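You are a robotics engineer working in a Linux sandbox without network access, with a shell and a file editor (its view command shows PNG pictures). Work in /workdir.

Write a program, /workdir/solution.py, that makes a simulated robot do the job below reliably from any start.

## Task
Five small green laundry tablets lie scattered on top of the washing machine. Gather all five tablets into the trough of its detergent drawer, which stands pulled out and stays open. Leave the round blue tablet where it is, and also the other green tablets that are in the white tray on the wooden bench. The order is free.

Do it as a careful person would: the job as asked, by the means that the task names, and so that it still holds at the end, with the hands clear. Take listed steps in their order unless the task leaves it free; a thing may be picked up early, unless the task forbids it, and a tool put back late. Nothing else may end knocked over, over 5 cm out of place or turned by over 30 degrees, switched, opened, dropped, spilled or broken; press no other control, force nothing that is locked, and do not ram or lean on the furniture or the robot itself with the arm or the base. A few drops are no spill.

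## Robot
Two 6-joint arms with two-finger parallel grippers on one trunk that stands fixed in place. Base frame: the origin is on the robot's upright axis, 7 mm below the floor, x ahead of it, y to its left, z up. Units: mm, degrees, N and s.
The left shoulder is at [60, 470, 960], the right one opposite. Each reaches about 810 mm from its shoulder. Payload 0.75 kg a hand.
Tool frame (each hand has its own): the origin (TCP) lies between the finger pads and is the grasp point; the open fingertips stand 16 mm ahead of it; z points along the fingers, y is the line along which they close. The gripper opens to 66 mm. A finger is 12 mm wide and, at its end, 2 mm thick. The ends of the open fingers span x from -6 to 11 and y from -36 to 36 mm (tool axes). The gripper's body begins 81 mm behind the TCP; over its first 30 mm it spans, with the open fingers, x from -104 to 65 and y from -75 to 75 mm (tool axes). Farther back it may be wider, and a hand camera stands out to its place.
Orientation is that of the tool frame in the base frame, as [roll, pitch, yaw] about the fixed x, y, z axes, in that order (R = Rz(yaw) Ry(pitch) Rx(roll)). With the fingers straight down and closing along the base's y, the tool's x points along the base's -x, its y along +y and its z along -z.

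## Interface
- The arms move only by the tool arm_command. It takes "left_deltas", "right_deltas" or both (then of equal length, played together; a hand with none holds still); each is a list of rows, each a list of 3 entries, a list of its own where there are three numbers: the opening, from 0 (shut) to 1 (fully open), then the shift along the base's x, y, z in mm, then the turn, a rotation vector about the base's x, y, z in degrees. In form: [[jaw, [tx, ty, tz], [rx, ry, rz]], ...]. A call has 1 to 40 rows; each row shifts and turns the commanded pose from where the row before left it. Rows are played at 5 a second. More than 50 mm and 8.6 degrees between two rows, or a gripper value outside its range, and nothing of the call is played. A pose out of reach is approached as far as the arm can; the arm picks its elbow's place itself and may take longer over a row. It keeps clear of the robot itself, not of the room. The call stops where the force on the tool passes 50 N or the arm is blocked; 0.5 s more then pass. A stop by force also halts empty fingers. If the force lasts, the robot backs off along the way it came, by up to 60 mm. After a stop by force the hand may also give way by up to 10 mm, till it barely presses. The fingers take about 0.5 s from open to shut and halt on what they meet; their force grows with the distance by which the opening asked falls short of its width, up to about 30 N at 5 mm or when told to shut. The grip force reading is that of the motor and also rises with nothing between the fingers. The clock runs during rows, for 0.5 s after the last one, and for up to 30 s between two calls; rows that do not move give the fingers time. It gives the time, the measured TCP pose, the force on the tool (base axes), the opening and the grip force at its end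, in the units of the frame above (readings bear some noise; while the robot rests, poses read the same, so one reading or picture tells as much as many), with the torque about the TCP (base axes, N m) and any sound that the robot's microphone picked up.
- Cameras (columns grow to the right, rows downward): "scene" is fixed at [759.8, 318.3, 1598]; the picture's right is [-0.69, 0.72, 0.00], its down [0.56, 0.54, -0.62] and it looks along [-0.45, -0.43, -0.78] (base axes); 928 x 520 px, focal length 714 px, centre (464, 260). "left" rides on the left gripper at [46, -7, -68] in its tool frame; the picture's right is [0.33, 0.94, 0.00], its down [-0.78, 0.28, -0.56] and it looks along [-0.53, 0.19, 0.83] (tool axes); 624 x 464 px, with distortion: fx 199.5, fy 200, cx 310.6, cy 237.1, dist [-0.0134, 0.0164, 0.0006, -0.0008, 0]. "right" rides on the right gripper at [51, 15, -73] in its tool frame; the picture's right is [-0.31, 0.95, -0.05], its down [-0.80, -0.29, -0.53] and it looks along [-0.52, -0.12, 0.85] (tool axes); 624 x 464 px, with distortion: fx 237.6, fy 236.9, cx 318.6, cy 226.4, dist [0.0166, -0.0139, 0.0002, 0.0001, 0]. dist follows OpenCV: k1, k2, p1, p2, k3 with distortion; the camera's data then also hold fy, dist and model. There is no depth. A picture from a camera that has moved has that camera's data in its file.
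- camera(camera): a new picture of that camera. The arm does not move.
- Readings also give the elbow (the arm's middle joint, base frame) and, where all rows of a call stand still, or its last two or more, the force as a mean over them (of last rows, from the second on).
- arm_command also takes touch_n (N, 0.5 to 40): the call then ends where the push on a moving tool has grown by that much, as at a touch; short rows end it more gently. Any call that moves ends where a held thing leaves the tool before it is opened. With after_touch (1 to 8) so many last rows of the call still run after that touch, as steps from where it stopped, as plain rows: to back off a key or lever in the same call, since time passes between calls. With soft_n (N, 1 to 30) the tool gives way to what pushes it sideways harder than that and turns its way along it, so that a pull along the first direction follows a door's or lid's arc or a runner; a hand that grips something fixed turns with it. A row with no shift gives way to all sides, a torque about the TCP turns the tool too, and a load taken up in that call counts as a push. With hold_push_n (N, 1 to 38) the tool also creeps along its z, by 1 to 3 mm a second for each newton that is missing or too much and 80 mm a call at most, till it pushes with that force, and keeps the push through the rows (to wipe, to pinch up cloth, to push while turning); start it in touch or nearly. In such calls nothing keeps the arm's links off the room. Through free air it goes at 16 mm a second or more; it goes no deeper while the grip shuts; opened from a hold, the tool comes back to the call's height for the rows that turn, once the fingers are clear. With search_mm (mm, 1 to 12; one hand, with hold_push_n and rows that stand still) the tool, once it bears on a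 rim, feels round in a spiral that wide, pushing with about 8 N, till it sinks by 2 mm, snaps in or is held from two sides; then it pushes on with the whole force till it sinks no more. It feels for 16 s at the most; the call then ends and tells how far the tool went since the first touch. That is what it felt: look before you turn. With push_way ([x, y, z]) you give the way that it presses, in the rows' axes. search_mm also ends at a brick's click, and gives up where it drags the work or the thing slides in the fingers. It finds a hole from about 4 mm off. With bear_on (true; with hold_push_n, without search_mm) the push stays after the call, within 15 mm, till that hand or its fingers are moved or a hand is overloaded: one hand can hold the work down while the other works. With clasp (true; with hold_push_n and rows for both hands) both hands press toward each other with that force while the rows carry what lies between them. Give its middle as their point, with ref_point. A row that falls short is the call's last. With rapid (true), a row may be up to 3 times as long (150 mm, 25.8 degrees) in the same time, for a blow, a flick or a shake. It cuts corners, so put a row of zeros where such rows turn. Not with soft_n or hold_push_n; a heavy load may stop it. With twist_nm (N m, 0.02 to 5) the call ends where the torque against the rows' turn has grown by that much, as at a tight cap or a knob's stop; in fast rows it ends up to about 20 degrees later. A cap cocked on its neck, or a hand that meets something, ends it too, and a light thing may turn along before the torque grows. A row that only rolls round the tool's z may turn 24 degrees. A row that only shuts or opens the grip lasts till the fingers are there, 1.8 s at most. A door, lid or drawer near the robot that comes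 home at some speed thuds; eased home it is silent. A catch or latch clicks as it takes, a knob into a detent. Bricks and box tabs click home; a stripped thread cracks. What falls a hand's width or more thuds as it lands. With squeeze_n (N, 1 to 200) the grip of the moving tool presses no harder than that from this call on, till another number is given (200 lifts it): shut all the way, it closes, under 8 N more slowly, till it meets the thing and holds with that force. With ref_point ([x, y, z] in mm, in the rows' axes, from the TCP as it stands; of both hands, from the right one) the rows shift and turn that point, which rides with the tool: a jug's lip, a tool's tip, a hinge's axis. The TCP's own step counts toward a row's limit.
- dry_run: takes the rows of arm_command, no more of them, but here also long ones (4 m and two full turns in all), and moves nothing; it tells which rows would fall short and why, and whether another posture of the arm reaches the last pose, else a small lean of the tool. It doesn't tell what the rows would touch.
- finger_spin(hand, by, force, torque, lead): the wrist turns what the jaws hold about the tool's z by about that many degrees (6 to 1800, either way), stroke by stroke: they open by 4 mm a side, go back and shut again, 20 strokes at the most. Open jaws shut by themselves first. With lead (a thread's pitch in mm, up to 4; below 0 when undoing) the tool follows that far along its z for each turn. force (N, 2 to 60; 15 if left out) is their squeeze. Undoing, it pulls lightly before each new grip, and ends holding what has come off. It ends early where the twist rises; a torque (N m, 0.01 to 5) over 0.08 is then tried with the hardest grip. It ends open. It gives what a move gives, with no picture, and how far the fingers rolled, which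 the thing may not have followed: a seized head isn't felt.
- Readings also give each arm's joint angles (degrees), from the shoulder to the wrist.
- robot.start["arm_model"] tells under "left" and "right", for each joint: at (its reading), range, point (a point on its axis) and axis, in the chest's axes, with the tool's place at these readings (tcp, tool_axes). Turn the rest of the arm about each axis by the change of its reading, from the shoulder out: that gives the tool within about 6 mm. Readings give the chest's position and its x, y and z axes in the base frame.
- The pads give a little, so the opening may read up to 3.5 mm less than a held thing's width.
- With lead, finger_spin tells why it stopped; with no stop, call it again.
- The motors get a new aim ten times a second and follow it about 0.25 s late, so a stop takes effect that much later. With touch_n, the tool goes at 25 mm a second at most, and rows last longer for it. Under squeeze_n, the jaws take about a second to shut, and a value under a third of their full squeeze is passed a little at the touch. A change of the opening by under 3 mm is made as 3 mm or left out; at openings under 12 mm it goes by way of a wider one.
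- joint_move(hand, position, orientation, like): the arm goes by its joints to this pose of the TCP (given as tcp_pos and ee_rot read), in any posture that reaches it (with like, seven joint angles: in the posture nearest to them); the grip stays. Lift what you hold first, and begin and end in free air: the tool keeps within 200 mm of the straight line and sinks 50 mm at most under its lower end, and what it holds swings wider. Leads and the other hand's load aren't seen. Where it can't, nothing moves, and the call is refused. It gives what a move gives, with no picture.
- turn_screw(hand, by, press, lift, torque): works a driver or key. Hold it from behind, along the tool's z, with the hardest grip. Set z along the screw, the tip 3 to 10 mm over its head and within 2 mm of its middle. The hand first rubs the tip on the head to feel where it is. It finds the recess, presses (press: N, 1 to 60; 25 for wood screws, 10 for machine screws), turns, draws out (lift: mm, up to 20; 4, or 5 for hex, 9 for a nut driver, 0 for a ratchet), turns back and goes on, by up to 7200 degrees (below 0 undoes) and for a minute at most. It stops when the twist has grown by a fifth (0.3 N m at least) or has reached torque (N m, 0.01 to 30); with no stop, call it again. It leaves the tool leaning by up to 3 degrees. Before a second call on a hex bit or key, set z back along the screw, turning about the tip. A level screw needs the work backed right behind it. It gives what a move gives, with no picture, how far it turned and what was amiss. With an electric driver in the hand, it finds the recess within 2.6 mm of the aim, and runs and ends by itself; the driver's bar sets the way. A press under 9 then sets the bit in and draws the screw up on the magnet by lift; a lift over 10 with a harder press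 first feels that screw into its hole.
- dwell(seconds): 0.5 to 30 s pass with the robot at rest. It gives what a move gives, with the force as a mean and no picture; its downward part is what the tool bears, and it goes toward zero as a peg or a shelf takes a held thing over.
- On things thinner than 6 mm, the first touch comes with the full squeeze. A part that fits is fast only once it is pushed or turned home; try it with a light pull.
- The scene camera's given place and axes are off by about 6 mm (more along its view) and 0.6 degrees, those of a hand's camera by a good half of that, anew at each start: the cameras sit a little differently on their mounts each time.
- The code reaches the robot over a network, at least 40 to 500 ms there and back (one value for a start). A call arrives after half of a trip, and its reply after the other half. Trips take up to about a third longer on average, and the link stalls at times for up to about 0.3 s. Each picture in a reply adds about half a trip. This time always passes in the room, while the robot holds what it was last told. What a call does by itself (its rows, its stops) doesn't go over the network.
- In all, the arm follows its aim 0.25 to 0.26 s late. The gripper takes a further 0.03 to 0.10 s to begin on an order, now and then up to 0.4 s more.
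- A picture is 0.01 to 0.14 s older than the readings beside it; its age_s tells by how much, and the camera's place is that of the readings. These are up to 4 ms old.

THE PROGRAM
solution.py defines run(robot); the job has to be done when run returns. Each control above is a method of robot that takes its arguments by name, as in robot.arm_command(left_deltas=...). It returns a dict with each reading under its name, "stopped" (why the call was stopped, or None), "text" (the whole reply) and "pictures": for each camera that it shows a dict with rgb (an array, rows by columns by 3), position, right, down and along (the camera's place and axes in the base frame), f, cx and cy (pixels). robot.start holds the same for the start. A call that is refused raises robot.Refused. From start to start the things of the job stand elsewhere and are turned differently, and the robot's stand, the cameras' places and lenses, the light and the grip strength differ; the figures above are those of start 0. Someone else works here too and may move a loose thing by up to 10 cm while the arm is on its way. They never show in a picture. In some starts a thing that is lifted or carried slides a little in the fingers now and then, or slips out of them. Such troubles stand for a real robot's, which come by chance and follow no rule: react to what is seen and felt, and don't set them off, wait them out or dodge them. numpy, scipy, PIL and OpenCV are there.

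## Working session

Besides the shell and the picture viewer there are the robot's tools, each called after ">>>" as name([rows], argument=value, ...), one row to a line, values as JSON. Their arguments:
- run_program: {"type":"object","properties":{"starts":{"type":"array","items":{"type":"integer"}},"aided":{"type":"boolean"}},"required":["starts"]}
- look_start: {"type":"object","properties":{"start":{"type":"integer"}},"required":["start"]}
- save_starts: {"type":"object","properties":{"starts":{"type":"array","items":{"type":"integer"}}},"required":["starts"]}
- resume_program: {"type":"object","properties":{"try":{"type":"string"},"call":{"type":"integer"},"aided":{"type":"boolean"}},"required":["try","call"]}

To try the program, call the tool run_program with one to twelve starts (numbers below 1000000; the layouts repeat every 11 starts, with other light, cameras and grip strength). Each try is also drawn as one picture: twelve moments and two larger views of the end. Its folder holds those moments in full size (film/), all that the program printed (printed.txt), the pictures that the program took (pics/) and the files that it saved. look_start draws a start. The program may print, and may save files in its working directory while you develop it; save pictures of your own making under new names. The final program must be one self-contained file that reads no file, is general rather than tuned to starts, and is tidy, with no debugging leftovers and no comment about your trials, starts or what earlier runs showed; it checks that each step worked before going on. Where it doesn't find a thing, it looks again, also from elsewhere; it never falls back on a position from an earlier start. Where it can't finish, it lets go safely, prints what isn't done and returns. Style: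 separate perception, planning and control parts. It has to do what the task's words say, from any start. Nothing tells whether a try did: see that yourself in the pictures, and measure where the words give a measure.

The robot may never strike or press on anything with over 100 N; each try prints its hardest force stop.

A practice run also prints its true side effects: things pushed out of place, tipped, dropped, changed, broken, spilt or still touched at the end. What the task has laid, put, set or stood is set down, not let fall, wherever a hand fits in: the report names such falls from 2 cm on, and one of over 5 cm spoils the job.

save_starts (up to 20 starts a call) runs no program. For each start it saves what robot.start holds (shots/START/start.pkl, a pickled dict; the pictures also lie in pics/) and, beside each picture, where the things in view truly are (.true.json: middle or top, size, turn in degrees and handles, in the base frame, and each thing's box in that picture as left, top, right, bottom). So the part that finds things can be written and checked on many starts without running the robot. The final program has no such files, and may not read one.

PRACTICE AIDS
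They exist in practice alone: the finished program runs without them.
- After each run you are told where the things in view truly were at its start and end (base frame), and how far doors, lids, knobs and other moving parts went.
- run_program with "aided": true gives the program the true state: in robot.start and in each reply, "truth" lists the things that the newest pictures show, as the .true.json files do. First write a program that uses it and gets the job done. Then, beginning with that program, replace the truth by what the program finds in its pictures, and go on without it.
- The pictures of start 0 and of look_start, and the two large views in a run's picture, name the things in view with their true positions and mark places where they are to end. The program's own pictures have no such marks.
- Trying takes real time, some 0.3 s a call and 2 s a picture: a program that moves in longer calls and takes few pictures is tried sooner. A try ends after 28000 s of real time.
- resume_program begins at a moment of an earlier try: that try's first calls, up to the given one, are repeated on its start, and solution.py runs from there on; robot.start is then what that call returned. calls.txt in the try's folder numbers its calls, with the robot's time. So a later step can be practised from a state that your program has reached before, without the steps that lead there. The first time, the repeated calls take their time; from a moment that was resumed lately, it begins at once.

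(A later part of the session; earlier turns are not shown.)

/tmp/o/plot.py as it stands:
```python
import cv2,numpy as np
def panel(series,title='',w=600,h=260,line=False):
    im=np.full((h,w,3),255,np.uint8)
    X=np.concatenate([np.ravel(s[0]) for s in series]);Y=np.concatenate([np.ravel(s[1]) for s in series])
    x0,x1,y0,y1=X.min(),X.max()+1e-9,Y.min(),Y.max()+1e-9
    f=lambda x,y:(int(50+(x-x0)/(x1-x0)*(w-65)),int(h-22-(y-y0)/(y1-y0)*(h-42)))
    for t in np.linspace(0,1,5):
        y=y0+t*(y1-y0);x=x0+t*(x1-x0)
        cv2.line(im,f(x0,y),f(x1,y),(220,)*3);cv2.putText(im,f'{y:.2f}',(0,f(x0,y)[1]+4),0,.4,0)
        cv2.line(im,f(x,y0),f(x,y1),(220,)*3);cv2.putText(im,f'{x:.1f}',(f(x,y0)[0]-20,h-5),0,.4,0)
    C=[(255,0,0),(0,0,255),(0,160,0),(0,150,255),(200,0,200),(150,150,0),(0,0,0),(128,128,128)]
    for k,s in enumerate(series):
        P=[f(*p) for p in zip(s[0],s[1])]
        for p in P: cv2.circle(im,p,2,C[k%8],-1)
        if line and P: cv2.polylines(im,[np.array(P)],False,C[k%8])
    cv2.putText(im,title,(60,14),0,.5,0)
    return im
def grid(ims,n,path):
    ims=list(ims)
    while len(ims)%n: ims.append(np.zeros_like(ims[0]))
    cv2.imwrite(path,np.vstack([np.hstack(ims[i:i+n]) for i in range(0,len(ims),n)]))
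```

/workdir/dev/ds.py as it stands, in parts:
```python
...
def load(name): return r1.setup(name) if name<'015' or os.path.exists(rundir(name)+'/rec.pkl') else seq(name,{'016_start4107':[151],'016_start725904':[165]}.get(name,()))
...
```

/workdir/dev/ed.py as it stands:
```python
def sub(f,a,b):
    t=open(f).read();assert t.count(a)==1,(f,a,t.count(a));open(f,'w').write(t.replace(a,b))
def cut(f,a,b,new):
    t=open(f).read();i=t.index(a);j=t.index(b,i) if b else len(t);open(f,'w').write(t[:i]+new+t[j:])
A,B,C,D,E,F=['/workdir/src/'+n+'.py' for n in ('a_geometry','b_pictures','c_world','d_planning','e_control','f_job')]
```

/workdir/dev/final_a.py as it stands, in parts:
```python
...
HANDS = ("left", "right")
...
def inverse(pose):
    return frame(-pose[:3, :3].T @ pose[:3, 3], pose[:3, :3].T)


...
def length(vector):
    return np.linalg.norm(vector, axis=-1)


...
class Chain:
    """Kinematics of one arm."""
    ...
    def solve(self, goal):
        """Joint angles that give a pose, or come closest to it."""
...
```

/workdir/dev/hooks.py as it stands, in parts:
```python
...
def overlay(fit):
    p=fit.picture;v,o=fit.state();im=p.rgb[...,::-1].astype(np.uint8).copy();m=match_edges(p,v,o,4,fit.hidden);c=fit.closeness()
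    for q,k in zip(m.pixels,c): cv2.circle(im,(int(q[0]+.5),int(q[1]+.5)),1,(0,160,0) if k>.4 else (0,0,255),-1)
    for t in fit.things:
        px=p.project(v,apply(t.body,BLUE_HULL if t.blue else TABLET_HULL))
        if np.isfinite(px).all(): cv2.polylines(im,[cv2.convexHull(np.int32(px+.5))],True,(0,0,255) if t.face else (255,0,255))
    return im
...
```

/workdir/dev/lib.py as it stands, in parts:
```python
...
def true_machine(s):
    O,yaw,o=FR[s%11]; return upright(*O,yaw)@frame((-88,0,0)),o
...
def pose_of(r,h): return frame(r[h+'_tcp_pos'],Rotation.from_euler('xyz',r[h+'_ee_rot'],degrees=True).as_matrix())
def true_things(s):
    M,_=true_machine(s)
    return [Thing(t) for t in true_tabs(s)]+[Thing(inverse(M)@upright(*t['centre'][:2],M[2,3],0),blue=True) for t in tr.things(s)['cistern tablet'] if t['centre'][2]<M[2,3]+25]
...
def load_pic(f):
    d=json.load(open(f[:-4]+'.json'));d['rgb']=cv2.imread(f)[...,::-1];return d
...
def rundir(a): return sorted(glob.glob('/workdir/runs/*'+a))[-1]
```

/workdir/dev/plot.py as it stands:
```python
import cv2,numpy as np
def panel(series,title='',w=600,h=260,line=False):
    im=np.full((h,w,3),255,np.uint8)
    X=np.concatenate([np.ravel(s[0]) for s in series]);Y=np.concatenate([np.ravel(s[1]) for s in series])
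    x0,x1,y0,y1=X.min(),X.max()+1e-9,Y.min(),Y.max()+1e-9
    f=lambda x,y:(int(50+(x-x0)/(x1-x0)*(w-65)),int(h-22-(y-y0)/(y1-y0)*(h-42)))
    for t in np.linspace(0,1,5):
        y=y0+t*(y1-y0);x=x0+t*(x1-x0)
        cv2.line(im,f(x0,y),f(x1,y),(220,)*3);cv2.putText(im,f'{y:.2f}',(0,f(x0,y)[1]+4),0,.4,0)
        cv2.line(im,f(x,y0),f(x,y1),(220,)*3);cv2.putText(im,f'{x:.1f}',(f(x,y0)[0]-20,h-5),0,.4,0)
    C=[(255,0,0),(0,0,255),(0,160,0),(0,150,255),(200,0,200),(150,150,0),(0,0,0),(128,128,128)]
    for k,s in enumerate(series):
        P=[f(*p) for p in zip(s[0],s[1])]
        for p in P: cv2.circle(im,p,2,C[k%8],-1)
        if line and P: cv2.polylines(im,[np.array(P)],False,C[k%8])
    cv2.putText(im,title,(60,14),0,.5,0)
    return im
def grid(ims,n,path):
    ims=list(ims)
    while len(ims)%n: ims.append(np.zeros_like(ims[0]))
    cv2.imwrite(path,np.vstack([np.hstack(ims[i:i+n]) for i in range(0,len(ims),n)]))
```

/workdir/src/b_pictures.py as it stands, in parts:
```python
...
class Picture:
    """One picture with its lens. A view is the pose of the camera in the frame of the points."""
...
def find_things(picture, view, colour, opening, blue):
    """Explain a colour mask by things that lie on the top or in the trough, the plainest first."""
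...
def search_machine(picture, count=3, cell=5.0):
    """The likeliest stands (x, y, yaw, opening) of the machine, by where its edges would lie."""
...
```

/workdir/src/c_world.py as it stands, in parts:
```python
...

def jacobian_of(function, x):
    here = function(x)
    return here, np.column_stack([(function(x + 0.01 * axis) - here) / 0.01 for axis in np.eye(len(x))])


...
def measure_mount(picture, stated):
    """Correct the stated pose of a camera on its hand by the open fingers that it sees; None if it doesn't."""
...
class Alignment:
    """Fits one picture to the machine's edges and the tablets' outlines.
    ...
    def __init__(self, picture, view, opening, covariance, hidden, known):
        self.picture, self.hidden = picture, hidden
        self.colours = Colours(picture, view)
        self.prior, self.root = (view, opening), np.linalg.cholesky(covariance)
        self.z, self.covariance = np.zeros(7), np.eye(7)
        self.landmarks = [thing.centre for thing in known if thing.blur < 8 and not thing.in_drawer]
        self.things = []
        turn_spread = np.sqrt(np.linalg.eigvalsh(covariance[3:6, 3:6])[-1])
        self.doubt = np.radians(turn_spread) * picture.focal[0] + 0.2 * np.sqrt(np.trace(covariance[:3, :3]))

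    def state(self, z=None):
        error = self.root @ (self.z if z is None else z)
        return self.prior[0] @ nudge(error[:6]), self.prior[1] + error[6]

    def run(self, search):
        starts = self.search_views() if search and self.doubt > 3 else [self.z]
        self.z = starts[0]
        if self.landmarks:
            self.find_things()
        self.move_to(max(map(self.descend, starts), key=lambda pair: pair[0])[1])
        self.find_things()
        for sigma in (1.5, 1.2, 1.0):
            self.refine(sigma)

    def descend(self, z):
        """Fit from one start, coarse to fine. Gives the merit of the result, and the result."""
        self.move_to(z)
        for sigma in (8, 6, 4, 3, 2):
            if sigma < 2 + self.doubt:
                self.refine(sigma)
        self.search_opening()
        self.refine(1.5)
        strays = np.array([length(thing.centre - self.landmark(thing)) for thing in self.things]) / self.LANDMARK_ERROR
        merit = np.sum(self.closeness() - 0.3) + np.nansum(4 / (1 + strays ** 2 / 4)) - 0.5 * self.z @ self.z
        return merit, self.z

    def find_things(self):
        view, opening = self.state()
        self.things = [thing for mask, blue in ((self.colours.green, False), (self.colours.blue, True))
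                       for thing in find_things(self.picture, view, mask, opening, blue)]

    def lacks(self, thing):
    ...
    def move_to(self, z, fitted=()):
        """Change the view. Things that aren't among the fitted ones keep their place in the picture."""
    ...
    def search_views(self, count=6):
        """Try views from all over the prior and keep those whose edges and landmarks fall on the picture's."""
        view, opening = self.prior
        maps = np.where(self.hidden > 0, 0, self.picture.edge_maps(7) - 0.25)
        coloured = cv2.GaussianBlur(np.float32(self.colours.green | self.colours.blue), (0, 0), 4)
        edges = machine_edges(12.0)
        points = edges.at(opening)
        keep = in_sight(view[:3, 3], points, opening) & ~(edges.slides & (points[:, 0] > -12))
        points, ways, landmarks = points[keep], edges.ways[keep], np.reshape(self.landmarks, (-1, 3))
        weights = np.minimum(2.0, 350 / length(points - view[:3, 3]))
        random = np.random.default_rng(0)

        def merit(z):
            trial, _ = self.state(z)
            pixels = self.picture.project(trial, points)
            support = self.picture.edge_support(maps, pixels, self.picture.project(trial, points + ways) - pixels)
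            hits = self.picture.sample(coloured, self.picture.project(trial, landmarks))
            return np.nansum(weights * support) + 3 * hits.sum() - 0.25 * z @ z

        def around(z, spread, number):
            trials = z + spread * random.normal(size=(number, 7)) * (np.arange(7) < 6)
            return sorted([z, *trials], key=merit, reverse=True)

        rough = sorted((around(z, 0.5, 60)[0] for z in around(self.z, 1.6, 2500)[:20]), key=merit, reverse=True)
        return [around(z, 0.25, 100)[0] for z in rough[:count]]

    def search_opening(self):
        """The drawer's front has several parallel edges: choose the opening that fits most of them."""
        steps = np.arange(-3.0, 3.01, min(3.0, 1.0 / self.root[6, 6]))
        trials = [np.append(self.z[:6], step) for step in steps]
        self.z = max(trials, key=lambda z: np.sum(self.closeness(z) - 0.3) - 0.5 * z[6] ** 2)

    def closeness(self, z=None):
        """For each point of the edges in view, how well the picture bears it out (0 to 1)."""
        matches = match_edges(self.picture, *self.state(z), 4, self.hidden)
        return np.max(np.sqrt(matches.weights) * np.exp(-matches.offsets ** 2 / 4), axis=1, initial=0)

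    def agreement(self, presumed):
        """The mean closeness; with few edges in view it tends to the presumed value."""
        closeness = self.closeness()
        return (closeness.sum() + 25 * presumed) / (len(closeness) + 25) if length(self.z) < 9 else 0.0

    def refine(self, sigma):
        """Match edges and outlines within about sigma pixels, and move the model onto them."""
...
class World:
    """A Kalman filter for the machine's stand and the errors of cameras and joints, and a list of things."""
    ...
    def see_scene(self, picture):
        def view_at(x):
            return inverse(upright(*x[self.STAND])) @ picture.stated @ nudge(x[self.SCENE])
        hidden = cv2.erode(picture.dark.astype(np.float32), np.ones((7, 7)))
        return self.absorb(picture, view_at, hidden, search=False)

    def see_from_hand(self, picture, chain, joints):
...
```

```bash
cd /workdir && ls runs/020_start4107 | head -80; grep -v "   miss" runs/020_start4107/log.txt | head -120
```

```text
calls.txt
film
film.png
log.txt
o003.jpg
o006.jpg
o008.jpg
o010.jpg
o011.jpg
o013.jpg
o018.jpg
o029.jpg
o030.jpg
o034.jpg
o036.jpg
o038.jpg
o040.jpg
o043.jpg
o052.jpg
o053.jpg
o057.jpg
o060.jpg
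o070.jpg
o071.jpg
o075.jpg
o079.jpg
o088.jpg
o089.jpg
o093.jpg
o096.jpg
o097.jpg
o099.jpg
o101.jpg
o103.jpg
o105.jpg
o108.jpg
o117.jpg
o118.jpg
o122.jpg
o125.jpg
o134.jpg
o135.jpg
o139.jpg
o142.jpg
o143.jpg
o147.jpg
o154.jpg
o165.jpg
o166.jpg
o170.jpg
o172.jpg
o174.jpg
o176.jpg
o179.jpg
o189.jpg
o190.jpg
o192.jpg
o195.jpg
o199.jpg
o200.jpg
o202.jpg
o206.jpg
o215.jpg
o216.jpg
o218.jpg
pics
printed.txt
rec.pkl
solution.py
3 look scene a0.71 z0.5 o187 n0 T(66,-232) T(129,-87) T(178,-210) T(179,-269) B(199,-111)
6 look left a0.64 z2.0 o185 n0 T(73,-232) T(136,-88) T(184,-209) T(185,-268) T(186,-322) B(202,-117)
8 look left a0.58 z1.3 o184 n0 T(73,-232) T(136,-86) T(184,-209) T(185,-268) T(186,-322) B(199,-113)
10 look left a0.52 z0.6 o185 n0 T(74,-232) T(137,-87) T(185,-208) T(186,-267) T(187,-322) B(199,-113)
11 look scene a0.70 z0.3 o185 n0 T(74,-232) T(129,-88) T(185,-208) T(186,-267) T(187,-322) B(199,-113)
13 look left a0.63 z0.7 o185 n0 T(74,-232) T(137,-87) T(186,-209) T(186,-267) T(187,-322) B(203,-115)
13 grasp left (136,-84,22.4 a-66 t30 r0) m 4.7 w 36.0
18 look left a0.69 z0.4 o185 n0 T(74,-232) T(138,-87) T(186,-209) T(186,-267) T(187,-322) B(203,-115)
18   at (134,-84,20.3 a-66 t29 r-0) foot [5.9 2.4 19.9]
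19   width 35.2
21   slid [0.1 0 -0] [0 0.1 0]
21 down left (-96,40,-78.5 a90 t30 r0)
25   at (-96,41,-75.1 a90 t30 r0)
29 look left a0.64 z2.0 o185 n1 D(-102,45) T(74,-232) T(186,-209) T(186,-267) T(187,-322) B(203,-115)
30 look scene a0.70 z0.3 o185 n1 D(-102,45) T(74,-232) T(186,-209) T(186,-267) T(187,-322) B(203,-115)
34 look right a0.73 z1.1 o185 n1 D(-103,44) T(69,-234) T(183,-271) T(185,-326) T(186,-209) B(203,-115)
36 look right a0.66 z1.1 o185 n1 D(-103,44) T(69,-234) T(181,-211) T(183,-271) T(185,-326) B(203,-115)
38 look right a0.71 z1.0 o185 n1 D(-103,44) T(69,-233) T(181,-211) T(181,-270) T(185,-326) B(203,-115)
40 look right a0.64 z0.6 o185 n1 D(-104,45) T(69,-234) T(181,-211) T(181,-270) T(184,-325) B(198,-119)
40 grasp right (70,-233,21.3 a55 t10 r0) m 7.9 w 28.0
43 look right a0.61 z0.8 o185 n1 D(-104,45) T(69,-234) T(181,-211) T(181,-270) T(184,-325) B(198,-119)
43   at (70,-233,20.7 a55 t10 r-0) foot [4.8 -0.1 20.2]
44   width 27.2
46   slid [-2.7 0 -1.4] [0 -1.5 -0]
46 down right (42,-97,24.7 a60 t35 r0)
48   at (44,-95,27.5 a60 t35 r-0)
52 look right a0.72 z1.3 o185 n1 D(-104,45) T(42,-93) T(181,-211) T(181,-270) T(184,-325) B(196,-118)
53 look scene a0.68 z0.3 o185 n1 D(-104,45) T(42,-93) T(181,-211) T(181,-270) T(184,-325) B(196,-118)
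57 look left a0.41 z1.1 o185 n1 D(-104,45) T(49,-92) T(184,-325) T(185,-209) T(185,-267) B(203,-116)
57 grasp left (49,-92,21.3 a-30 t10 r0) m 6.9 w 36.0
60 look left a0.42 z0.7 o185 n1 D(-104,45) T(49,-92) T(184,-325) T(185,-208) T(185,-267) B(202,-116)
60   at (50,-92,20.3 a-30 t10 r0) foot [4.6 0.2 19.8]
61   width 35.2
63   slid [-1.9 0 -1.2] [0 -1.1 -0]
63 down left (-96,-45,-79.9 a-90 t10 r0)
66   at (-97,-44,-80.4 a-90 t10 r-0)
70 look left a0.45 z1.0 o185 n1 D(-104,45) D(-97,-42) T(184,-325) T(185,-208) T(185,-267) B(202,-116)
71 look scene a0.72 z0.1 o185 n1 D(-104,45) D(-97,-42) T(184,-325) T(185,-208) T(185,-267) B(202,-116)
75 look right a0.77 z0.6 o185 n1 D(-104,45) D(-97,-42) T(181,-211) T(184,-325) T(185,-267) B(197,-122)
75 grasp right (178,-216,22.0 a64 t40 r0) m 3.8 w 36.0
79 look right a0.68 z0.6 o185 n1 D(-104,45) D(-97,-42) T(181,-211) T(183,-273) T(184,-325) B(197,-122)
79   at (178,-215,20.6 a64 t40 r0) foot [8.8 -1.1 19.5]
80   width 35.2
82   slid [-0.6 0 -0.2] [0 0.1 -0]
82 down right (41,-53,20.7 a60 t45 r0)
84   at (41,-53,22.8 a60 t45 r-0)
88 look right a0.74 z0.6 o185 n1 D(-104,45) D(-97,-42) T(44,-47) T(183,-273) T(184,-325) B(195,-120)
89 look scene a0.70 z0.2 o185 n1 D(-104,45) D(-97,-42) T(44,-47) T(183,-273) T(184,-325) B(195,-120)
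93 BADLOOK left a0.52 z1.4 o185 n1 D(-104,45) D(-97,-42) T(44,-47) T(183,-273) T(184,-325) B(195,-120)
93 Miss the left hand has lost its bearings
96 BADLOOK left a0.50 z1.4 o185 n1 D(-104,45) D(-97,-42) T(44,-47) T(183,-273) T(184,-325) B(195,-120)
97 look scene a0.70 z0.3 o185 n1 D(-104,45) D(-97,-42) T(44,-47) T(183,-273) T(184,-325) B(195,-120)
99 look left a0.60 z1.2 o185 n2 D(-98,45) D(-98,-43) T(49,-46) T(183,-273) T(184,-325) B(200,-117)
101 look left a0.57 z1.1 o185 n2 D(-99,45) D(-98,-43) T(48,-45) T(183,-273) T(184,-325) B(200,-115)
103 look left a0.51 z1.2 o185 n2 D(-99,45) D(-98,-43) T(49,-46) T(184,-325) T(184,-268) B(200,-115)
105 look left a0.42 z0.8 o185 n2 D(-99,45) D(-98,-43) T(50,-45) T(184,-325) T(184,-268) B(203,-116)
105 grasp left (52,-46,20.0 a-30 t0 r0) m 8.9 w 28.0
108 BADLOOK left a0.39 z0.9 o185 n2 D(-99,45) D(-98,-43) T(50,-45) T(184,-325) T(184,-268) B(203,-116)
108   at (53,-46,20.4 a-30 t-0 r-0) foot [3.4 -0.7 20.4]
109   width 27.2
111   slid [-1.6 0 -2.3] [-0 -1.2 -0]
111 down left (-96,-2,-80.4 a-90 t0 r0)
113   at (-97,-2,-80.2 a-90 t-0 r-0)
117 look left a0.51 z2.0 o185 n3 D(-96,45) D(-96,-43) D(-94,2) T(184,-325) T(184,-268) B(203,-116)
118 look scene a0.73 z0.2 o185 n3 D(-96,45) D(-96,-43) D(-94,2) T(184,-325) T(184,-268) B(203,-116)
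122 look right a0.79 z0.1 o185 n3 D(-96,45) D(-96,-43) D(-94,2) T(182,-269) T(184,-325) B(203,-116)
122 grasp right (183,-326,22.1 a57 t20 r0) m 5.8 w 36.0
125 look right a0.72 z0.5 o185 n3 D(-96,45) D(-96,-43) D(-94,2) T(182,-270) T(184,-325) B(203,-116)
125   at (183,-324,21.6 a58 t20 r0) foot [7.4 -1.2 20.3]
126   width 35.2
128   slid [-1 0 -0.4] [-0 -0.4 -0]
128 down right (42,-52,24.5 a60 t45 r0)
130   at (41,-53,24.5 a60 t45 r-0)
134 look right a0.72 z0.6 o185 n3 D(-96,45) D(-96,-43) D(-94,2) T(43,-49) T(182,-270) B(203,-116)
135 look scene a0.69 z0.2 o185 n3 D(-96,45) D(-96,-43) D(-94,2) T(43,-49) T(182,-270) B(203,-116)
139 BADLOOK left a0.50 z1.3 o185 n3 D(-96,45) D(-96,-43) D(-94,2) T(43,-49) T(182,-270) B(203,-116)
139 Miss the left hand has lost its bearings
142 BADLOOK left a0.50 z1.3 o185 n3 D(-96,45) D(-96,-43) D(-94,2) T(43,-49) T(182,-270) B(203,-116)
143 look scene a0.70 z0.2 o185 n3 D(-96,45) D(-96,-43) D(-94,2) T(43,-49) T(182,-270) B(203,-116)
147 look right a0.72 z0.6 o185 n3 D(-96,45) D(-96,-43) D(-94,2) T(43,-49) T(182,-269)
147 grasp right (180,-270,22.3 a24 t25 r0) m 5.7 w 28.0
154 look right a0.70 z0.6 o185 n3 D(-96,45) D(-96,-43) D(-94,2) T(43,-49) T(182,-269)
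154   at (180,-270,19.2 a24 t25 r-0) foot [5.6 0.3 18.5]
155   width 28.2
157   slid [2 0 1.3] [-0 0.4 0]
157 down right (45,-138,21.4 a75 t25 r0)
161   at (45,-138,22.2 a75 t25 r-0)
165 look right a0.71 z0.8 o185 n3 D(-96,45) D(-96,-43) D(-94,2) T(43,-48) T(45,-136) B(199,-118)
166 look scene a0.69 z0.2 o185 n3 D(-96,45) D(-96,-43) D(-94,2) T(43,-48) T(45,-136) B(199,-118)
170 look left a0.59 z0.6 o185 n3 D(-98,45) D(-98,-43) D(-96,2) T(45,-136) T(49,-48) B(201,-117)
172 look left a0.59 z1.2 o185 n3 D(-100,45) D(-99,-43) D(-98,2) T(45,-136) T(47,-47) B(202,-116)
174 look left a0.54 z1.0 o185 n3 D(-100,45) D(-99,-43) D(-98,2) T(48,-48) T(50,-135) B(202,-116)
176 look left a0.77 z0.7 o185 n3 D(-100,45) D(-99,-43) D(-98,2) T(49,-47) T(50,-134) B(202,-115)
176 grasp left (49,-134,22.1 a-20 t20 r0) m 5.8 w 36.0
179 look left a0.66 z0.9 o185 n3 D(-100,45) D(-99,-43) D(-98,2) T(48,-47) T(50,-134) B(202,-115)
179   at (49,-133,22.1 a-20 t20 r0) foot [7.3 -0.9 20.9]
180   width 35.2
182   slid [-2.9 0 -0.8] [-0 -0.8 -0]
182 down left (-139,-15,-78.5 a-180 t20 r0)
185   at (-139,-16,-75.9 a180 t20 r0)
189 look left a0.70 z2.2 o185 n3 D(-138,-14) D(-100,45) D(-99,-43) D(-98,2) T(48,-47) B(202,-115)
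190 look scene a0.73 z0.3 o185 n3 D(-138,-14) D(-100,45) D(-99,-43) D(-98,2) T(48,-47) B(202,-115)
192 look left a0.41 z0.8 o185 n4 D(-141,-13) D(-98,45) D(-98,-42) D(-96,3) T(49,-48) B(205,-117)
192 grasp left (48,-50,20.0 a-120 t0 r0) m 7.2 w 36.0
195 look left a0.71 z1.3 o185 n4 D(-149,-13) D(-105,-42) D(-103,3) D(-98,45) T(42,-48) B(205,-117)
195 Miss the tablet is no longer where it was
199 look left a0.73 z0.9 o183 n4 D(-149,-14) D(-106,45) D(-105,-43) D(-104,2) T(42,-47) B(197,-116)
200 look scene a0.70 z0.6 o185 n4 D(-149,-14) D(-106,45) D(-105,-43) D(-104,2) T(42,-47) B(197,-116)
202 look left a0.62 z0.6 o185 n4 D(-149,-14) D(-106,45) D(-105,-43) D(-104,2) T(41,-47) B(194,-114)
202 grasp left (44,-48,20.0 a-30 t0 r0) m 8.9 w 28.0
206 look left a0.55 z0.2 o185 n4 D(-149,-14) D(-106,45) D(-105,-43) D(-104,2) T(41,-47) B(194,-114)
206   at (44,-49,20.2 a-30 t-0 r-0) foot [3.3 0.3 20.2]
207   width 27.2
209   slid [0.3 0 1.1] [-0 0.9 -0]
209 down left (-48,23,-77.5 a0 t0 r0)
211   at (-46,23,-76.7 a-0 t0 r0)
215 look left a0.73 z0.9 o185 n4 D(-149,-14) D(-105,45) D(-105,-43) D(-103,2) D(-49,22) B(194,-114)
216 look scene a0.72 z0.3 o185 n4 D(-149,-14) D(-105,45) D(-105,-43) D(-103,2) D(-49,22) B(194,-114)
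218 look left a0.56 z1.1 o186 n5 D(-146,-14) D(-104,45) D(-103,-43) D(-102,2) D(-48,22) B(194,-114)
219 END F35 real 678
```

```bash
cd /workdir && python -c "
import cv2,numpy as np
ims=[cv2.imread(f'runs/020_start4107/o{n:03d}.jpg') for n in (6,10,105,202)]
print(ims[0].shape)
ims=[cv2.resize(i,(780,580),interpolation=cv2.INTER_AREA) for i in ims]
cv2.imwrite('/tmp/p.png',np.vstack([np.hstack(ims[:2]),np.hstack(ims[2:])]))
"
```

```text
(464, 624, 3)
```

View /tmp/p.png

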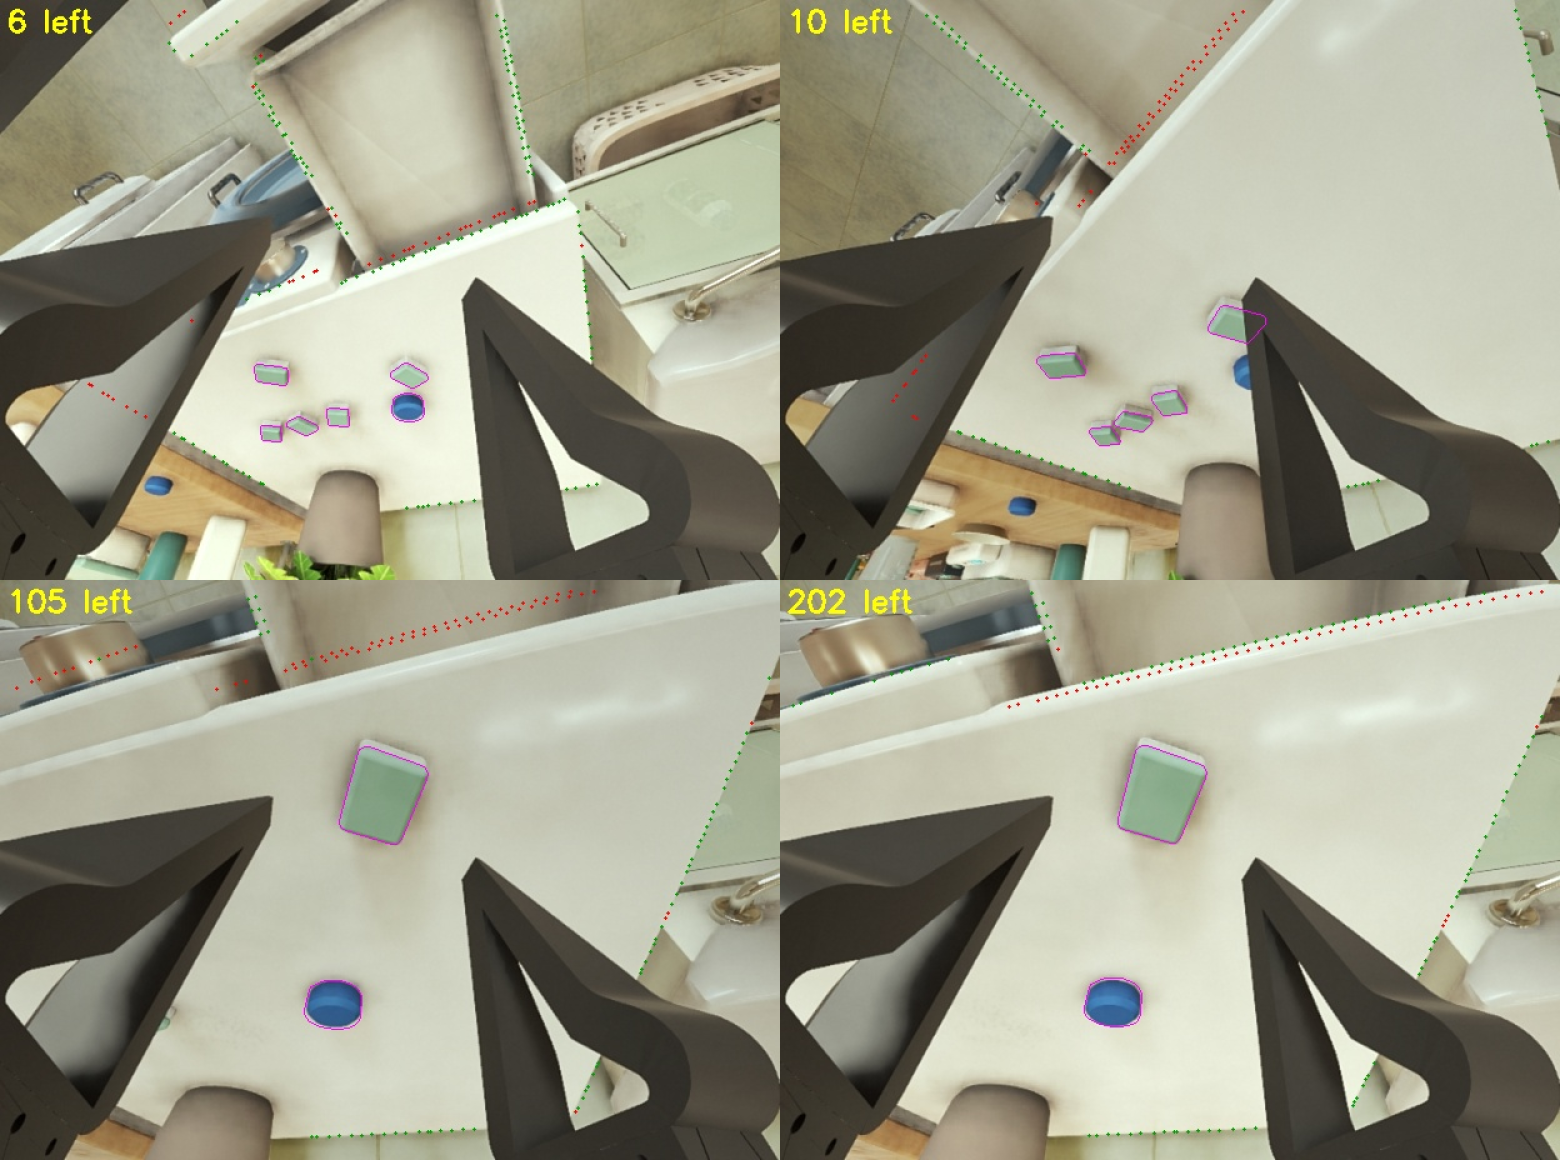

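```bash
cd /workdir/dev && export OMP_NUM_THREADS=1 && ls -d ../runs/*/rec.pkl | wc -l && ls ../runs/*/rec.pkl | cut -d/ -f3 | tr '\n' ' '; echo; cat r2.py; time python r1.py 5 $(ls -d ../runs/020* | cut -d/ -f3)
```

```text
43
007_start0 008_start0 009_start0 010_start2 010_start3 010_start5 010_start6 010_start7 010_start9 011_start100 011_start103 011_start104 011_start107 011_start109 011_start7 012_start199 012_start200 012_start201 012_start202 012_start204 012_start206 012_start207 012_start209 013_start11 013_start12 013_start13 013_start15 013_start17 013_start19 013_start25 014_start12 014_start15 014_start25 020_start110002 020_start220005 020_start330007 020_start4107 020_start440008 020_start5500 020_start550009 020_start66001 020_start660010 020_start725904 
"replay a final-build run: python r2.py NAME missScene lo hi"
from lib import *
def seq(name,notheld=()):
    d=rundir(name);s=int(name.split('start')[1]);st=pickle.load(open(f'/workdir/shots/{s}/start.pkl','rb'))
    stated={h:inverse(pose_of(st,h))@Picture(st['pictures'][h]).stated for h in HANDS}
    mounts={h:measure_mount(Picture(st['pictures'][h]),stated[h]) for h in HANDS};ch={h:Chain(st,h) for h in HANDS}
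    F=sorted(glob.glob(d+'/pics/*.png'))[3:];N=[int(os.path.basename(f)[:3]) for f in F];C=[os.path.basename(f)[4:-4] for f in F]
    L=[(N[i],C[i],Picture(load_pic(F[i]))) for i in range(len(F)) if not(4<i<len(F)-2 and C[i+2]=='scene' and N[i+2] not in notheld)]
    L=[(n,c,p,None if c=='scene' else ch[c].solve(p.stated@inverse(stated[c]))) for n,c,p in L]
    f=f'/tmp/stand_{name}.pkl'
    if not os.path.exists(f): pickle.dump([(0,search_machine(L[0][2])[0])],open(f,'wb'))
    return s,World(pickle.load(open(f,'rb'))[0][1],mounts),ch,L
def S(T): return ' '.join(f"{'B' if t.blue else 'T'}{'f%d'%t.face if t.face else ''}({t.centre[0]:.0f},{t.centre[1]:.0f},{heading(t.foot[:3,0])%180:.0f}|{t.blur:.0f})" for t in sorted(T,key=lambda t:t.centre[0]) if not t.in_drawer)
def P(a):
    az=heading(a[:3,1])-90;R=turn(-UP*az)@a[:3,:3];return f"({a[0,3]:.0f},{a[1,3]:.0f},{a[2,3]:.1f} a{wrap(az):.0f} t{np.degrees(np.arcsin(R[0,2])):.0f})"
if __name__=='__main__':
    m,lo,hi=map(int,sys.argv[2:5]);s,w,ch,L=seq(sys.argv[1],[m]);ims=[]
    for n,c,p,q in L:
        if n>hi: break
        a=w.see_scene(p) if c=='scene' else w.see_from_hand(p,ch[c],q)
        if n>=lo:
            print(n,c,f'{a:.2f}',P(w.hand_pose(ch[c],q)) if q is not None else '','| pic',S(w.fit.things),'| world',S(w.things))
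            if c!='scene':
                im=overlay(w.fit);im[w.fit.colours.green>0]//=2;cv2.putText(im,str(n),(5,25),0,.8,(0,255,255),2);ims.append(im)
    pickle.dump(ims,open(f'/tmp/ims{s}.pkl','wb'))
020_start110002 5s 3s:79/4 6l:60/3 8l:64/2 10l:69/2
020_start220005 4s 3s:74/0 6l:65/0 8l:67/0 10l:67/1
020_start330007 14s 3s:69/7 6r:54/6 8r:65/0 10r:67/2
020_start4107 4s 3s:71/0 6l:64/7 8l:58/7 10l:52/6
020_start440008 6s 3s:82/1 6l:70/0 8l:70/0 10l:70/0
020_start5500 6s 3s:86/1 6l:53/1 8l:62/0 10l:72/1
020_start550009 6s 3s:86/2 6l:73/1 8l:80/1 10l:64/1
020_start66001 4s 3s:75/0 6l:77/1 8l:82/1 10l:69/1
020_start660010 5s 3s:69/2 6l:66/1 8l:69/1 10l:74/0
020_start725904 6s 3s:88/1 6l:68/1 8l:76/1 10l:69/1
real	1m6.835s
user	2m6.054s
sys	0m3.180s
```

```bash
cd /workdir && ls shots | sort -n | tr '\n' ' '; echo; ls -d runs/015* runs/016* | cut -d/ -f2 | tr '\n' ' '; cd dev; export OMP_NUM_THREADS=1; time python r1.py 5 $(ls -d ../runs/01[0-3]* | cut -d/ -f3) | tee /tmp/base5.txt
```

```text
0 1 2 3 4 5 6 7 8 9 10 11 12 13 14 15 16 17 18 19 20 21 22 23 24 25 26 27 28 29 30 31 32 33 34 35 36 37 38 39 40 41 42 43 44 45 46 47 48 49 50 51 52 53 54 55 56 57 58 59 300 301 302 303 304 305 306 307 308 309 310 4107 18342 77215 130989 246813 351170 468022 590431 613578 725904 839267 
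015_start300 015_start301 015_start302 015_start303 015_start304 015_start305 015_start306 015_start307 015_start308 015_start309 015_start310 016_start130989 016_start18342 016_start246813 016_start351170 016_start4107 016_start468022 016_start590431 016_start613578 016_start725904 016_start77215 016_start839267 016_start951386 multiprocessing.pool.RemoteTraceback: 
"""
Traceback (most recent call last):
  File "/workdir/dev/r1.py", line 15, in one
    s,w,ch,L=setup(name);out=[];t0=time.time();T=true_things(s)
             ~~~~~^^^^^^
  File "/workdir/dev/r1.py", line 9, in setup
    L=[(n,c,Picture(x)) for n,c,x in looks(d)]
                                     ~~~~~^^^
  File "/workdir/dev/lib.py", line 47, in looks
    if w[1] in('look','BADLOOK') and w[0] not in seen: seen.add(w[0]);yield int(w[0]),w[2],load_pic(N[int(w[0])])
                                                                                                    ~^^^^^^^^^^^
KeyError: 14
"""

The above exception was the direct cause of the following exception:

Traceback (most recent call last):
  File "/workdir/dev/r1.py", line 29, in <module>
    LIM=int(sys.argv[1]);print('\n'.join(Pool(2).map(one,sys.argv[2:] or ['009_start0']+[f'010_start{k}' for k in (2,3,5,6,7,9)],1)))
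                                         ~~~~~~~~~~~^^^^^^^^^^^^^^^^^^^^^^^^^^^^^^^^^^^^^^^^^^^^^^^^^^^^^^^^^^^^^^^^^^^^^^^^^^^^^^^
KeyError: 14

real	1m59.481s
user	3m46.786s
sys	0m3.951s
```

```bash
cd /workdir/dev && cat > r3.py <<'EOF'
"survey quality over all recorded runs: first scene look and each arm's first looks"
from lib import *
from multiprocessing import Pool
cv2.setNumThreads(1)
def setup(name,k=4):
    d=rundir(name);s=int(name.split('start')[1])
    st=pickle.load(open(d+'/rec.pkl','rb'))[0] if os.path.exists(d+'/rec.pkl') else pickle.load(open(f'/workdir/shots/{s}/start.pkl','rb'))
    stated={h:inverse(pose_of(st,h))@Picture(st['pictures'][h]).stated for h in HANDS}
    mounts={h:measure_mount(Picture(st['pictures'][h]),stated[h]) for h in HANDS};ch={h:Chain(st,h) for h in HANDS}
    mounts={h:stated[h] if m is None else m for h,m in mounts.items()}
    F=sorted(glob.glob(d+'/pics/*.png'))[3:];C=[os.path.basename(f)[4:-4] for f in F]
    i0=C.index('scene');I=[i0]+sorted(sum(([i for i in range(i0,len(F)) if C[i]==h][:k] for h in HANDS),[]))
    L=[(int(os.path.basename(F[i])[:3]),C[i],Picture(load_pic(F[i]))) for i in I]
    L=[(n,c,p,None if c=='scene' else ch[c].solve(p.stated@inverse(stated[c]))) for n,c,p in L]
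    f=f'/tmp/stand_{name}.pkl'
    if not os.path.exists(f): pickle.dump([(0,search_machine(L[0][2])[0])],open(f,'wb'))
    return s,World(pickle.load(open(f,'rb'))[0][1],mounts),ch,L
def one(name):
    try: s,w,ch,L=setup(name)
    except Exception as e: return name,None
    T=true_things(s);out=[]
    for n,c,p,q in L:
        a=w.see_scene(p) if c=='scene' else w.see_from_hand(p,ch[c],q)
        E=[min(length(t.centre-u.centre) for u in T) for t in w.fit.things if t.blur<8 and not t.in_drawer];E=[e for e in E if e<20]
        out.append((c,w.fit.agreement(.65),bool(a),np.median(E) if E else 0))
    return name,out
if __name__=='__main__':
    names=sys.argv[2:] or [os.path.basename(d) for p in ('010','011','012','013','015','016','020') for d in sorted(glob.glob(f'/workdir/runs/{p}_*'))]
    R=dict(Pool(2).map(one,names,1));pickle.dump(R,open(f'/tmp/r3_{sys.argv[1]}.pkl','wb'))
    A=[]
    for n,o in R.items():
        if o is None: print(n,'-');continue
        A+=[x for x in o if x[0]!='scene']
        if max(x[3] for x in o[1:])>3.5 or min(x[1] for x in o)<.5 or len(R)<12: print(n,' '.join(f"{c[0]}:{100*a:.0f}{'' if k else 'X'}/{e:.0f}" for c,a,k,e in o))
    e=np.array([x[3] for x in A]);print(len(e),'mean %.2f'%e.mean(),'>3.5:',(e>3.5).sum(),'>6:',(e>6).sum(),'agree %.3f'%np.mean([x[1] for x in A]),'rejected',sum(not x[2] for x in A))
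EOF
export OMP_NUM_THREADS=1; time python r3.py base
```

```text
010_start7 s:79/2 r:74/2 r:75/0 r:69/2 l:70/2 l:67/2 l:81/1 l:49/2 r:75/1
012_start199 s:73/0 l:67/1 l:74/1 l:67/1 l:63/1 r:72/4 r:65/3 r:69/1 r:77/2
013_start17 -
015_start304 s:80/0 r:66/0 r:65/8 r:63/9 l:58/6 l:60/4 l:79/3 l:47/2 r:43/6
015_start306 -
015_start308 -
016_start4107 s:70/0 l:67/7 l:62/10 l:54/8 l:65/9 r:69/9 r:68/7 r:67/6 r:65/7
016_start590431 s:81/1 r:62/6 r:57/0 r:60/5 r:47/8
016_start951386 -
020_start330007 s:69/7 r:54/6 r:65/0 r:67/2 l:62/2 l:56/1 l:77/1 l:58/1 r:81/1
020_start4107 s:71/0 l:64/7 l:58/7 l:52/6 l:64/7 r:72/5 r:65/3 r:72/3 r:64/3
412 mean 1.46 >3.5: 23 >6: 14 agree 0.709 rejected 0
real	4m25.189s
user	8m33.502s
sys	0m2.643s
```

```bash
cd /workdir/dev && cat > r4.py <<'EOF'
from r3 import *
ims=[]
for a in sys.argv[1:]:
    name,ks=a.split(':');ks=list(map(int,ks.split(',')))
    s,w,ch,L=setup(name)
    for k,(n,c,p,q) in enumerate(L[:max(ks)+1]):
        ag=w.see_scene(p) if c=='scene' else w.see_from_hand(p,ch[c],q)
        if k in ks:
            im=overlay(w.fit,2);im=cv2.resize(im,(780,580),interpolation=cv2.INTER_AREA);cv2.putText(im,f'{s} {k}',(5,25),0,.8,(0,255,255),2);ims.append(im);print(name,k,w.fit.state()[0][:3,3],w.opening,true_machine(s)[1])
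grid(ims,2,'/tmp/p.png')
EOF
export OMP_NUM_THREADS=1; python r4.py 015_start304:1,2 016_start590431:1,3
```

```text
015_start304 1 [-134.9  -44.4  252.7] 165.53881027819457 160.5
015_start304 2 [-90.1 -58.  165.2] 166.1769756831005 160.5
016_start590431 1 [-126.2  -45.9  256.1] 200.31758654277982 195.1
016_start590431 3 [-32.1 -50.8 182.7] 201.42642516429405 195.1
```

View /tmp/p.png

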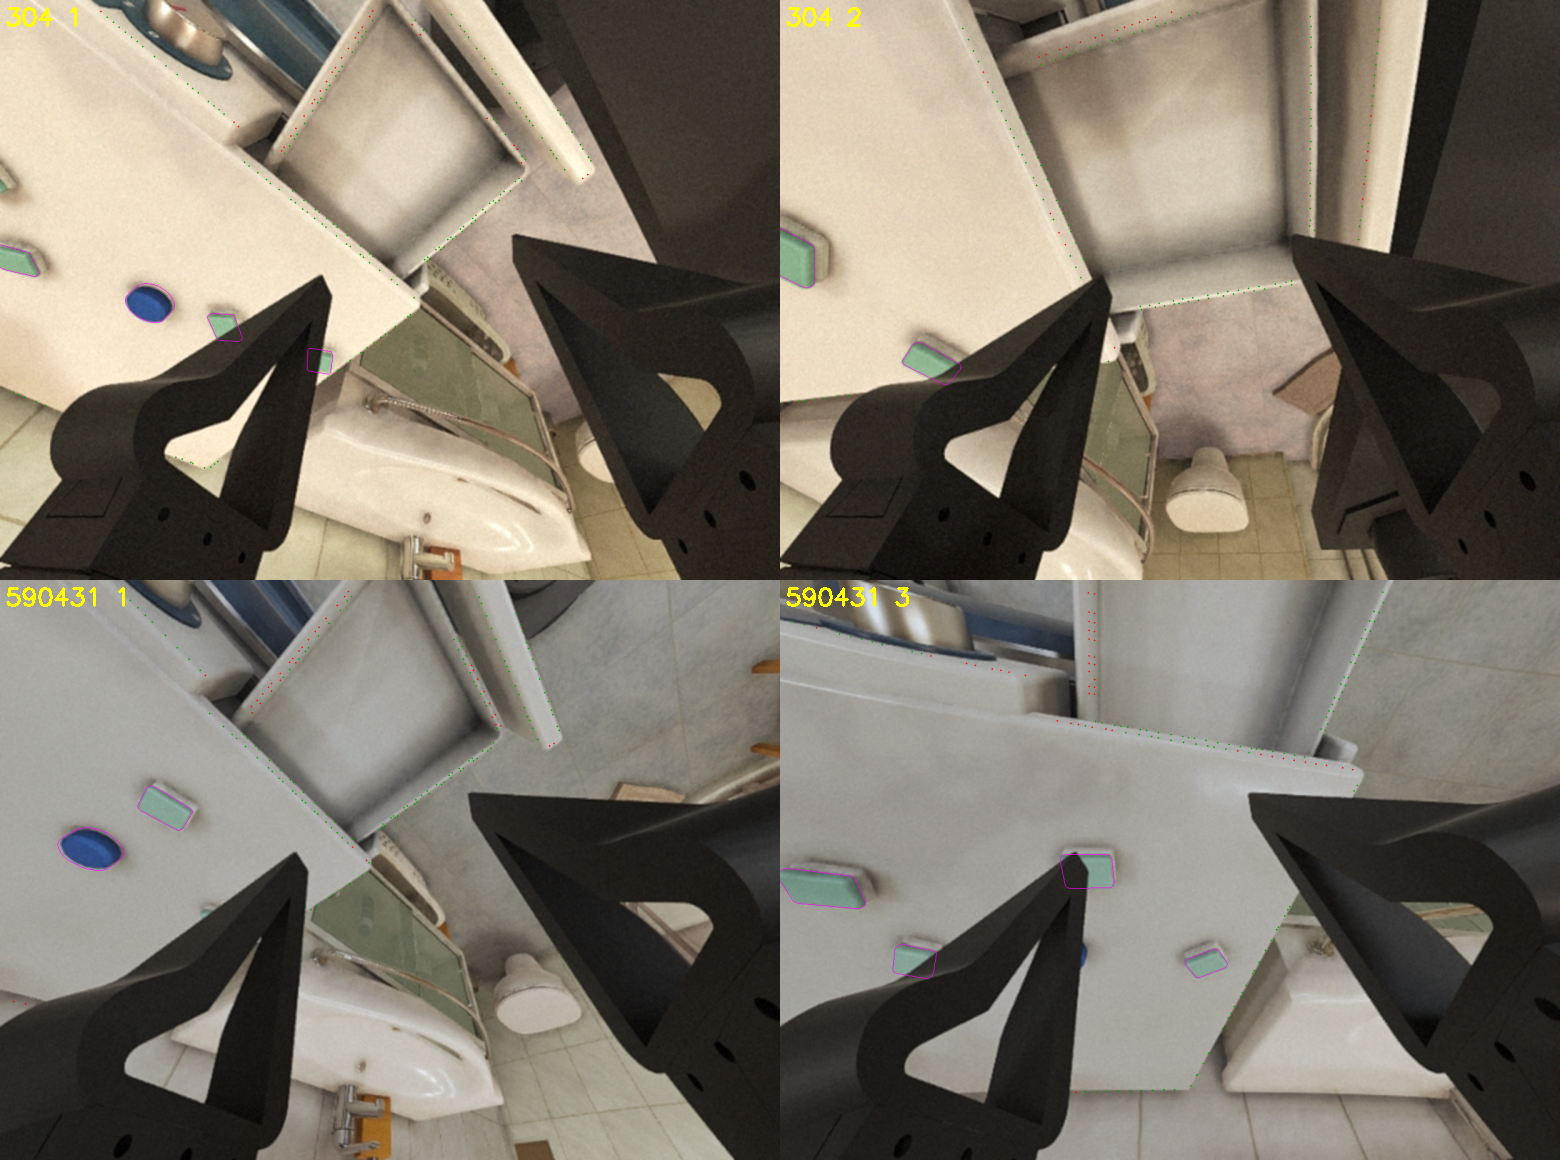

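```bash
cd /workdir/dev && cat > r5.py <<'EOF'
from r3 import *
def run2(self,search):
    starts = self.search_views() if search and self.doubt > 3 else [self.z]
    self.z = starts[0]
    if self.landmarks: self.find_things()
    R=[self.descend(z) for z in starts]
    best=max(R,key=lambda p:p[0])
    if search:
        def rep(tag,m,z):
            self.move_to(z);E=[min(length(t.centre-u.centre) for u in T) for t in self.things if not t.in_drawer]
            v,o=self.state();return f'{tag} {m:.1f} eye {v[:3,3]} o {o:.1f} E {np.round(E,0)} n {len(self.closeness())} a {self.closeness().mean():.2f}'
        OUT.append(rep('orig',*best)+' all '+str(np.round([r[0] for r in R])))
        self.move_to(best[1]);self.refine(4);C=self.covariance.copy();d=self.doubt;self.doubt=1.5
        rng=np.random.default_rng(0)
        H=[self.descend(best[1]+3*np.linalg.cholesky(C)@rng.normal(size=7)) for _ in range(24)];self.doubt=d
        OUT.append(str(np.round([h[0] for h in H])))
        for h in sorted(H,key=lambda p:-p[0])[:2]: OUT.append(rep('  hop',*h))
    self.move_to(best[1]);self.find_things()
    for sigma in (1.5,1.2,1.0): self.refine(sigma)
Alignment.run=run2
def go(name):
    global T,OUT
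    s,w,ch,L=setup(name);T=true_things(s);OUT=[name+' %.1f'%true_machine(s)[1]]
    for n,c,p,q in L[:2]: w.see_scene(p) if c=='scene' else w.see_from_hand(p,ch[c],q)
    return '\n'.join(OUT)
if __name__=='__main__': print('\n'.join(Pool(2).map(go,sys.argv[1:],1)))
EOF
export OMP_NUM_THREADS=1; time python r5.py 015_start304 016_start590431 016_start4107 020_start4107 020_start330007 020_start5500
```

```text
015_start304 160.5
orig 59.7 eye [-134.   -42.1  252.4] o 164.8 E [] n 200 a 0.61 all [57. 56. 57. 57. 60. 55.]
[61. 43. 62. 59. 59. 59. 80. 59. 53. 46. 52. 64. 46. 63. 29. 72. 80. 48. 39. 34. 64. 59. 24. 53.]
  hop 79.7 eye [-133.2  -37.1  241.4] o 160.0 E [] n 172 a 0.77
  hop 79.5 eye [-133.3  -37.   241.5] o 160.0 E [] n 173 a 0.77
016_start590431 195.1
orig 50.9 eye [-125.1  -45.5  254.8] o 199.9 E [5.] n 178 a 0.59 all [50. 47. 48. 50. 51. 48.]
[49. 44. 48. 47. 50. 44. 66. 48. 51. 36. 64. 59. 49. 56. 18. 69. 65. 50. 48. 19. 40. 56. 13.  4.]
  hop 69.2 eye [-130.1  -39.8  247.3] o 195.5 E [1.] n 165 a 0.71
  hop 65.5 eye [-128.4  -39.7  247.8] o 195.7 E [2.] n 164 a 0.69
016_start4107 187.0
orig 44.2 eye [-146.    25.5  235.5] o 186.9 E [] n 180 a 0.55 all [43. 43. 44. 44. 43. 44.]
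[67. 57. 61. 58. 63. 56. -4. 61. 67. -0. 54. 61. 38. 61. 43. 68. 53. 30. 65. 26. 47. 56. 52. 46.]
  hop 67.5 eye [-142.3   25.9  235.8] o 184.1 E [] n 189 a 0.67
  hop 67.4 eye [-142.4   26.   235.7] o 184.0 E [] n 188 a 0.67
020_start4107 187.0
orig 42.8 eye [-147.1   24.4  234.8] o 187.2 E [] n 182 a 0.54 all [41. 43. 42. 42. 42. 41.]
[63. 43. 56. 60. 56. 44.  1. 51. 65. 17. 44. 52. 31. 49. 38. 62. 52. 31. 58. 21. 55. 44. 57. 59.]
  hop 64.6 eye [-142.9   24.7  235.3] o 184.0 E [] n 186 a 0.66
  hop 62.9 eye [-142.9   24.8  235.2] o 183.9 E [] n 186 a 0.65
020_start330007 160.5
orig 51.0 eye [-131.   -40.4  234.9] o 163.4 E [19.  6. 12.] n 226 a 0.51 all [50. 50. 51. 51. 49. 50.]
[53. 26. 54. 51. 53. 37. 21. 32. 34. 53. 32. 39. 52. 52. 33. 41. 38. 49. 52. 37. 53. 53. 28. 40.]
  hop 53.6 eye [-131.2  -41.9  234.5] o 163.4 E [17.  6. 11.] n 225 a 0.53
  hop 53.0 eye [-131.1  -41.6  234.9] o 163.5 E [18.  6. 12.] n 228 a 0.52
020_start5500 178.1
orig 59.6 eye [-121.7   48.7  240.5] o 178.3 E [1. 0. 0. 1.] n 217 a 0.51 all [59. 60. 59. 59. 59. 59.]
[61. 60. 59. 59. 59. 59. 41. 57. 60. 54. 59. 59. 59. 49. 58. 58. 59. 59. 57. 61. 58. 58. 58. 58.]
  hop 60.9 eye [-121.2   48.8  240.6] o 177.7 E [1. 0. 1. 1.] n 215 a 0.52
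  hop 60.9 eye [-121.    48.8  240.6] o 177.7 E [1. 0. 1. 1.] n 216 a 0.52
real	0m19.225s
user	0m36.223s
sys	0m0.445s
```

```bash
cd /workdir/dev && cp -r ../src /tmp/src_before_hop && python - <<'EOF'
from ed import *
cut(C,"    def run(self, search):","        self.search_opening()\n        self.refine(1.5)",'''    def run(self, search):
        unsure = self.doubt > 3
        starts = self.search_views() if search and unsure else [self.z]
        self.z = starts[0]
        if self.landmarks:
            self.find_things()
        fits = [self.descend(z, 2 + self.doubt) for z in starts]
        for _ in range(3 if unsure else 0):
            fits += [self.descend(z, 3.5) for z in self.starts_around(best_of(fits))]
        self.move_to(best_of(fits))
        self.find_things()
        for sigma in (1.5, 1.2, 1.0):
            self.refine(sigma)

    def starts_around(self, z, count=10):
        """Starts from which a fit may settle on other edges that run close beside those it has taken."""
        self.move_to(z)
        self.refine(4)
        return z + 3 * self.random.normal(size=(count, 7)) @ np.linalg.cholesky(self.covariance).T

    def descend(self, z, reach):
        """Fit from one start, coarse to fine. Gives the merit of the result, and the result."""
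        self.move_to(z)
        for sigma in (8, 6, 4, 3, 2):
            if sigma < reach:
                self.refine(sigma)
''')
sub(C,"        random = np.random.default_rng(0)\n","")
sub(C,"spread * random.normal(size=(number, 7))","spread * self.random.normal(size=(number, 7))")
sub(C,"        self.things = []\n        turn_spread","        self.things = []\n        self.random = np.random.default_rng(0)\n        turn_spread")
sub(C,"def jacobian_of(function, x):",'''def best_of(rated):
    """The item with the highest merit among pairs of a merit and an item."""
    return max(rated, key=lambda pair: pair[0])[1]


def jacobian_of(function, x):''')
EOF
export OMP_NUM_THREADS=1; time python r3.py hop
```

```text
Still running in the background as job /tmp/bash_jobs.1000/be6fd365f80c (pid 7376).
```

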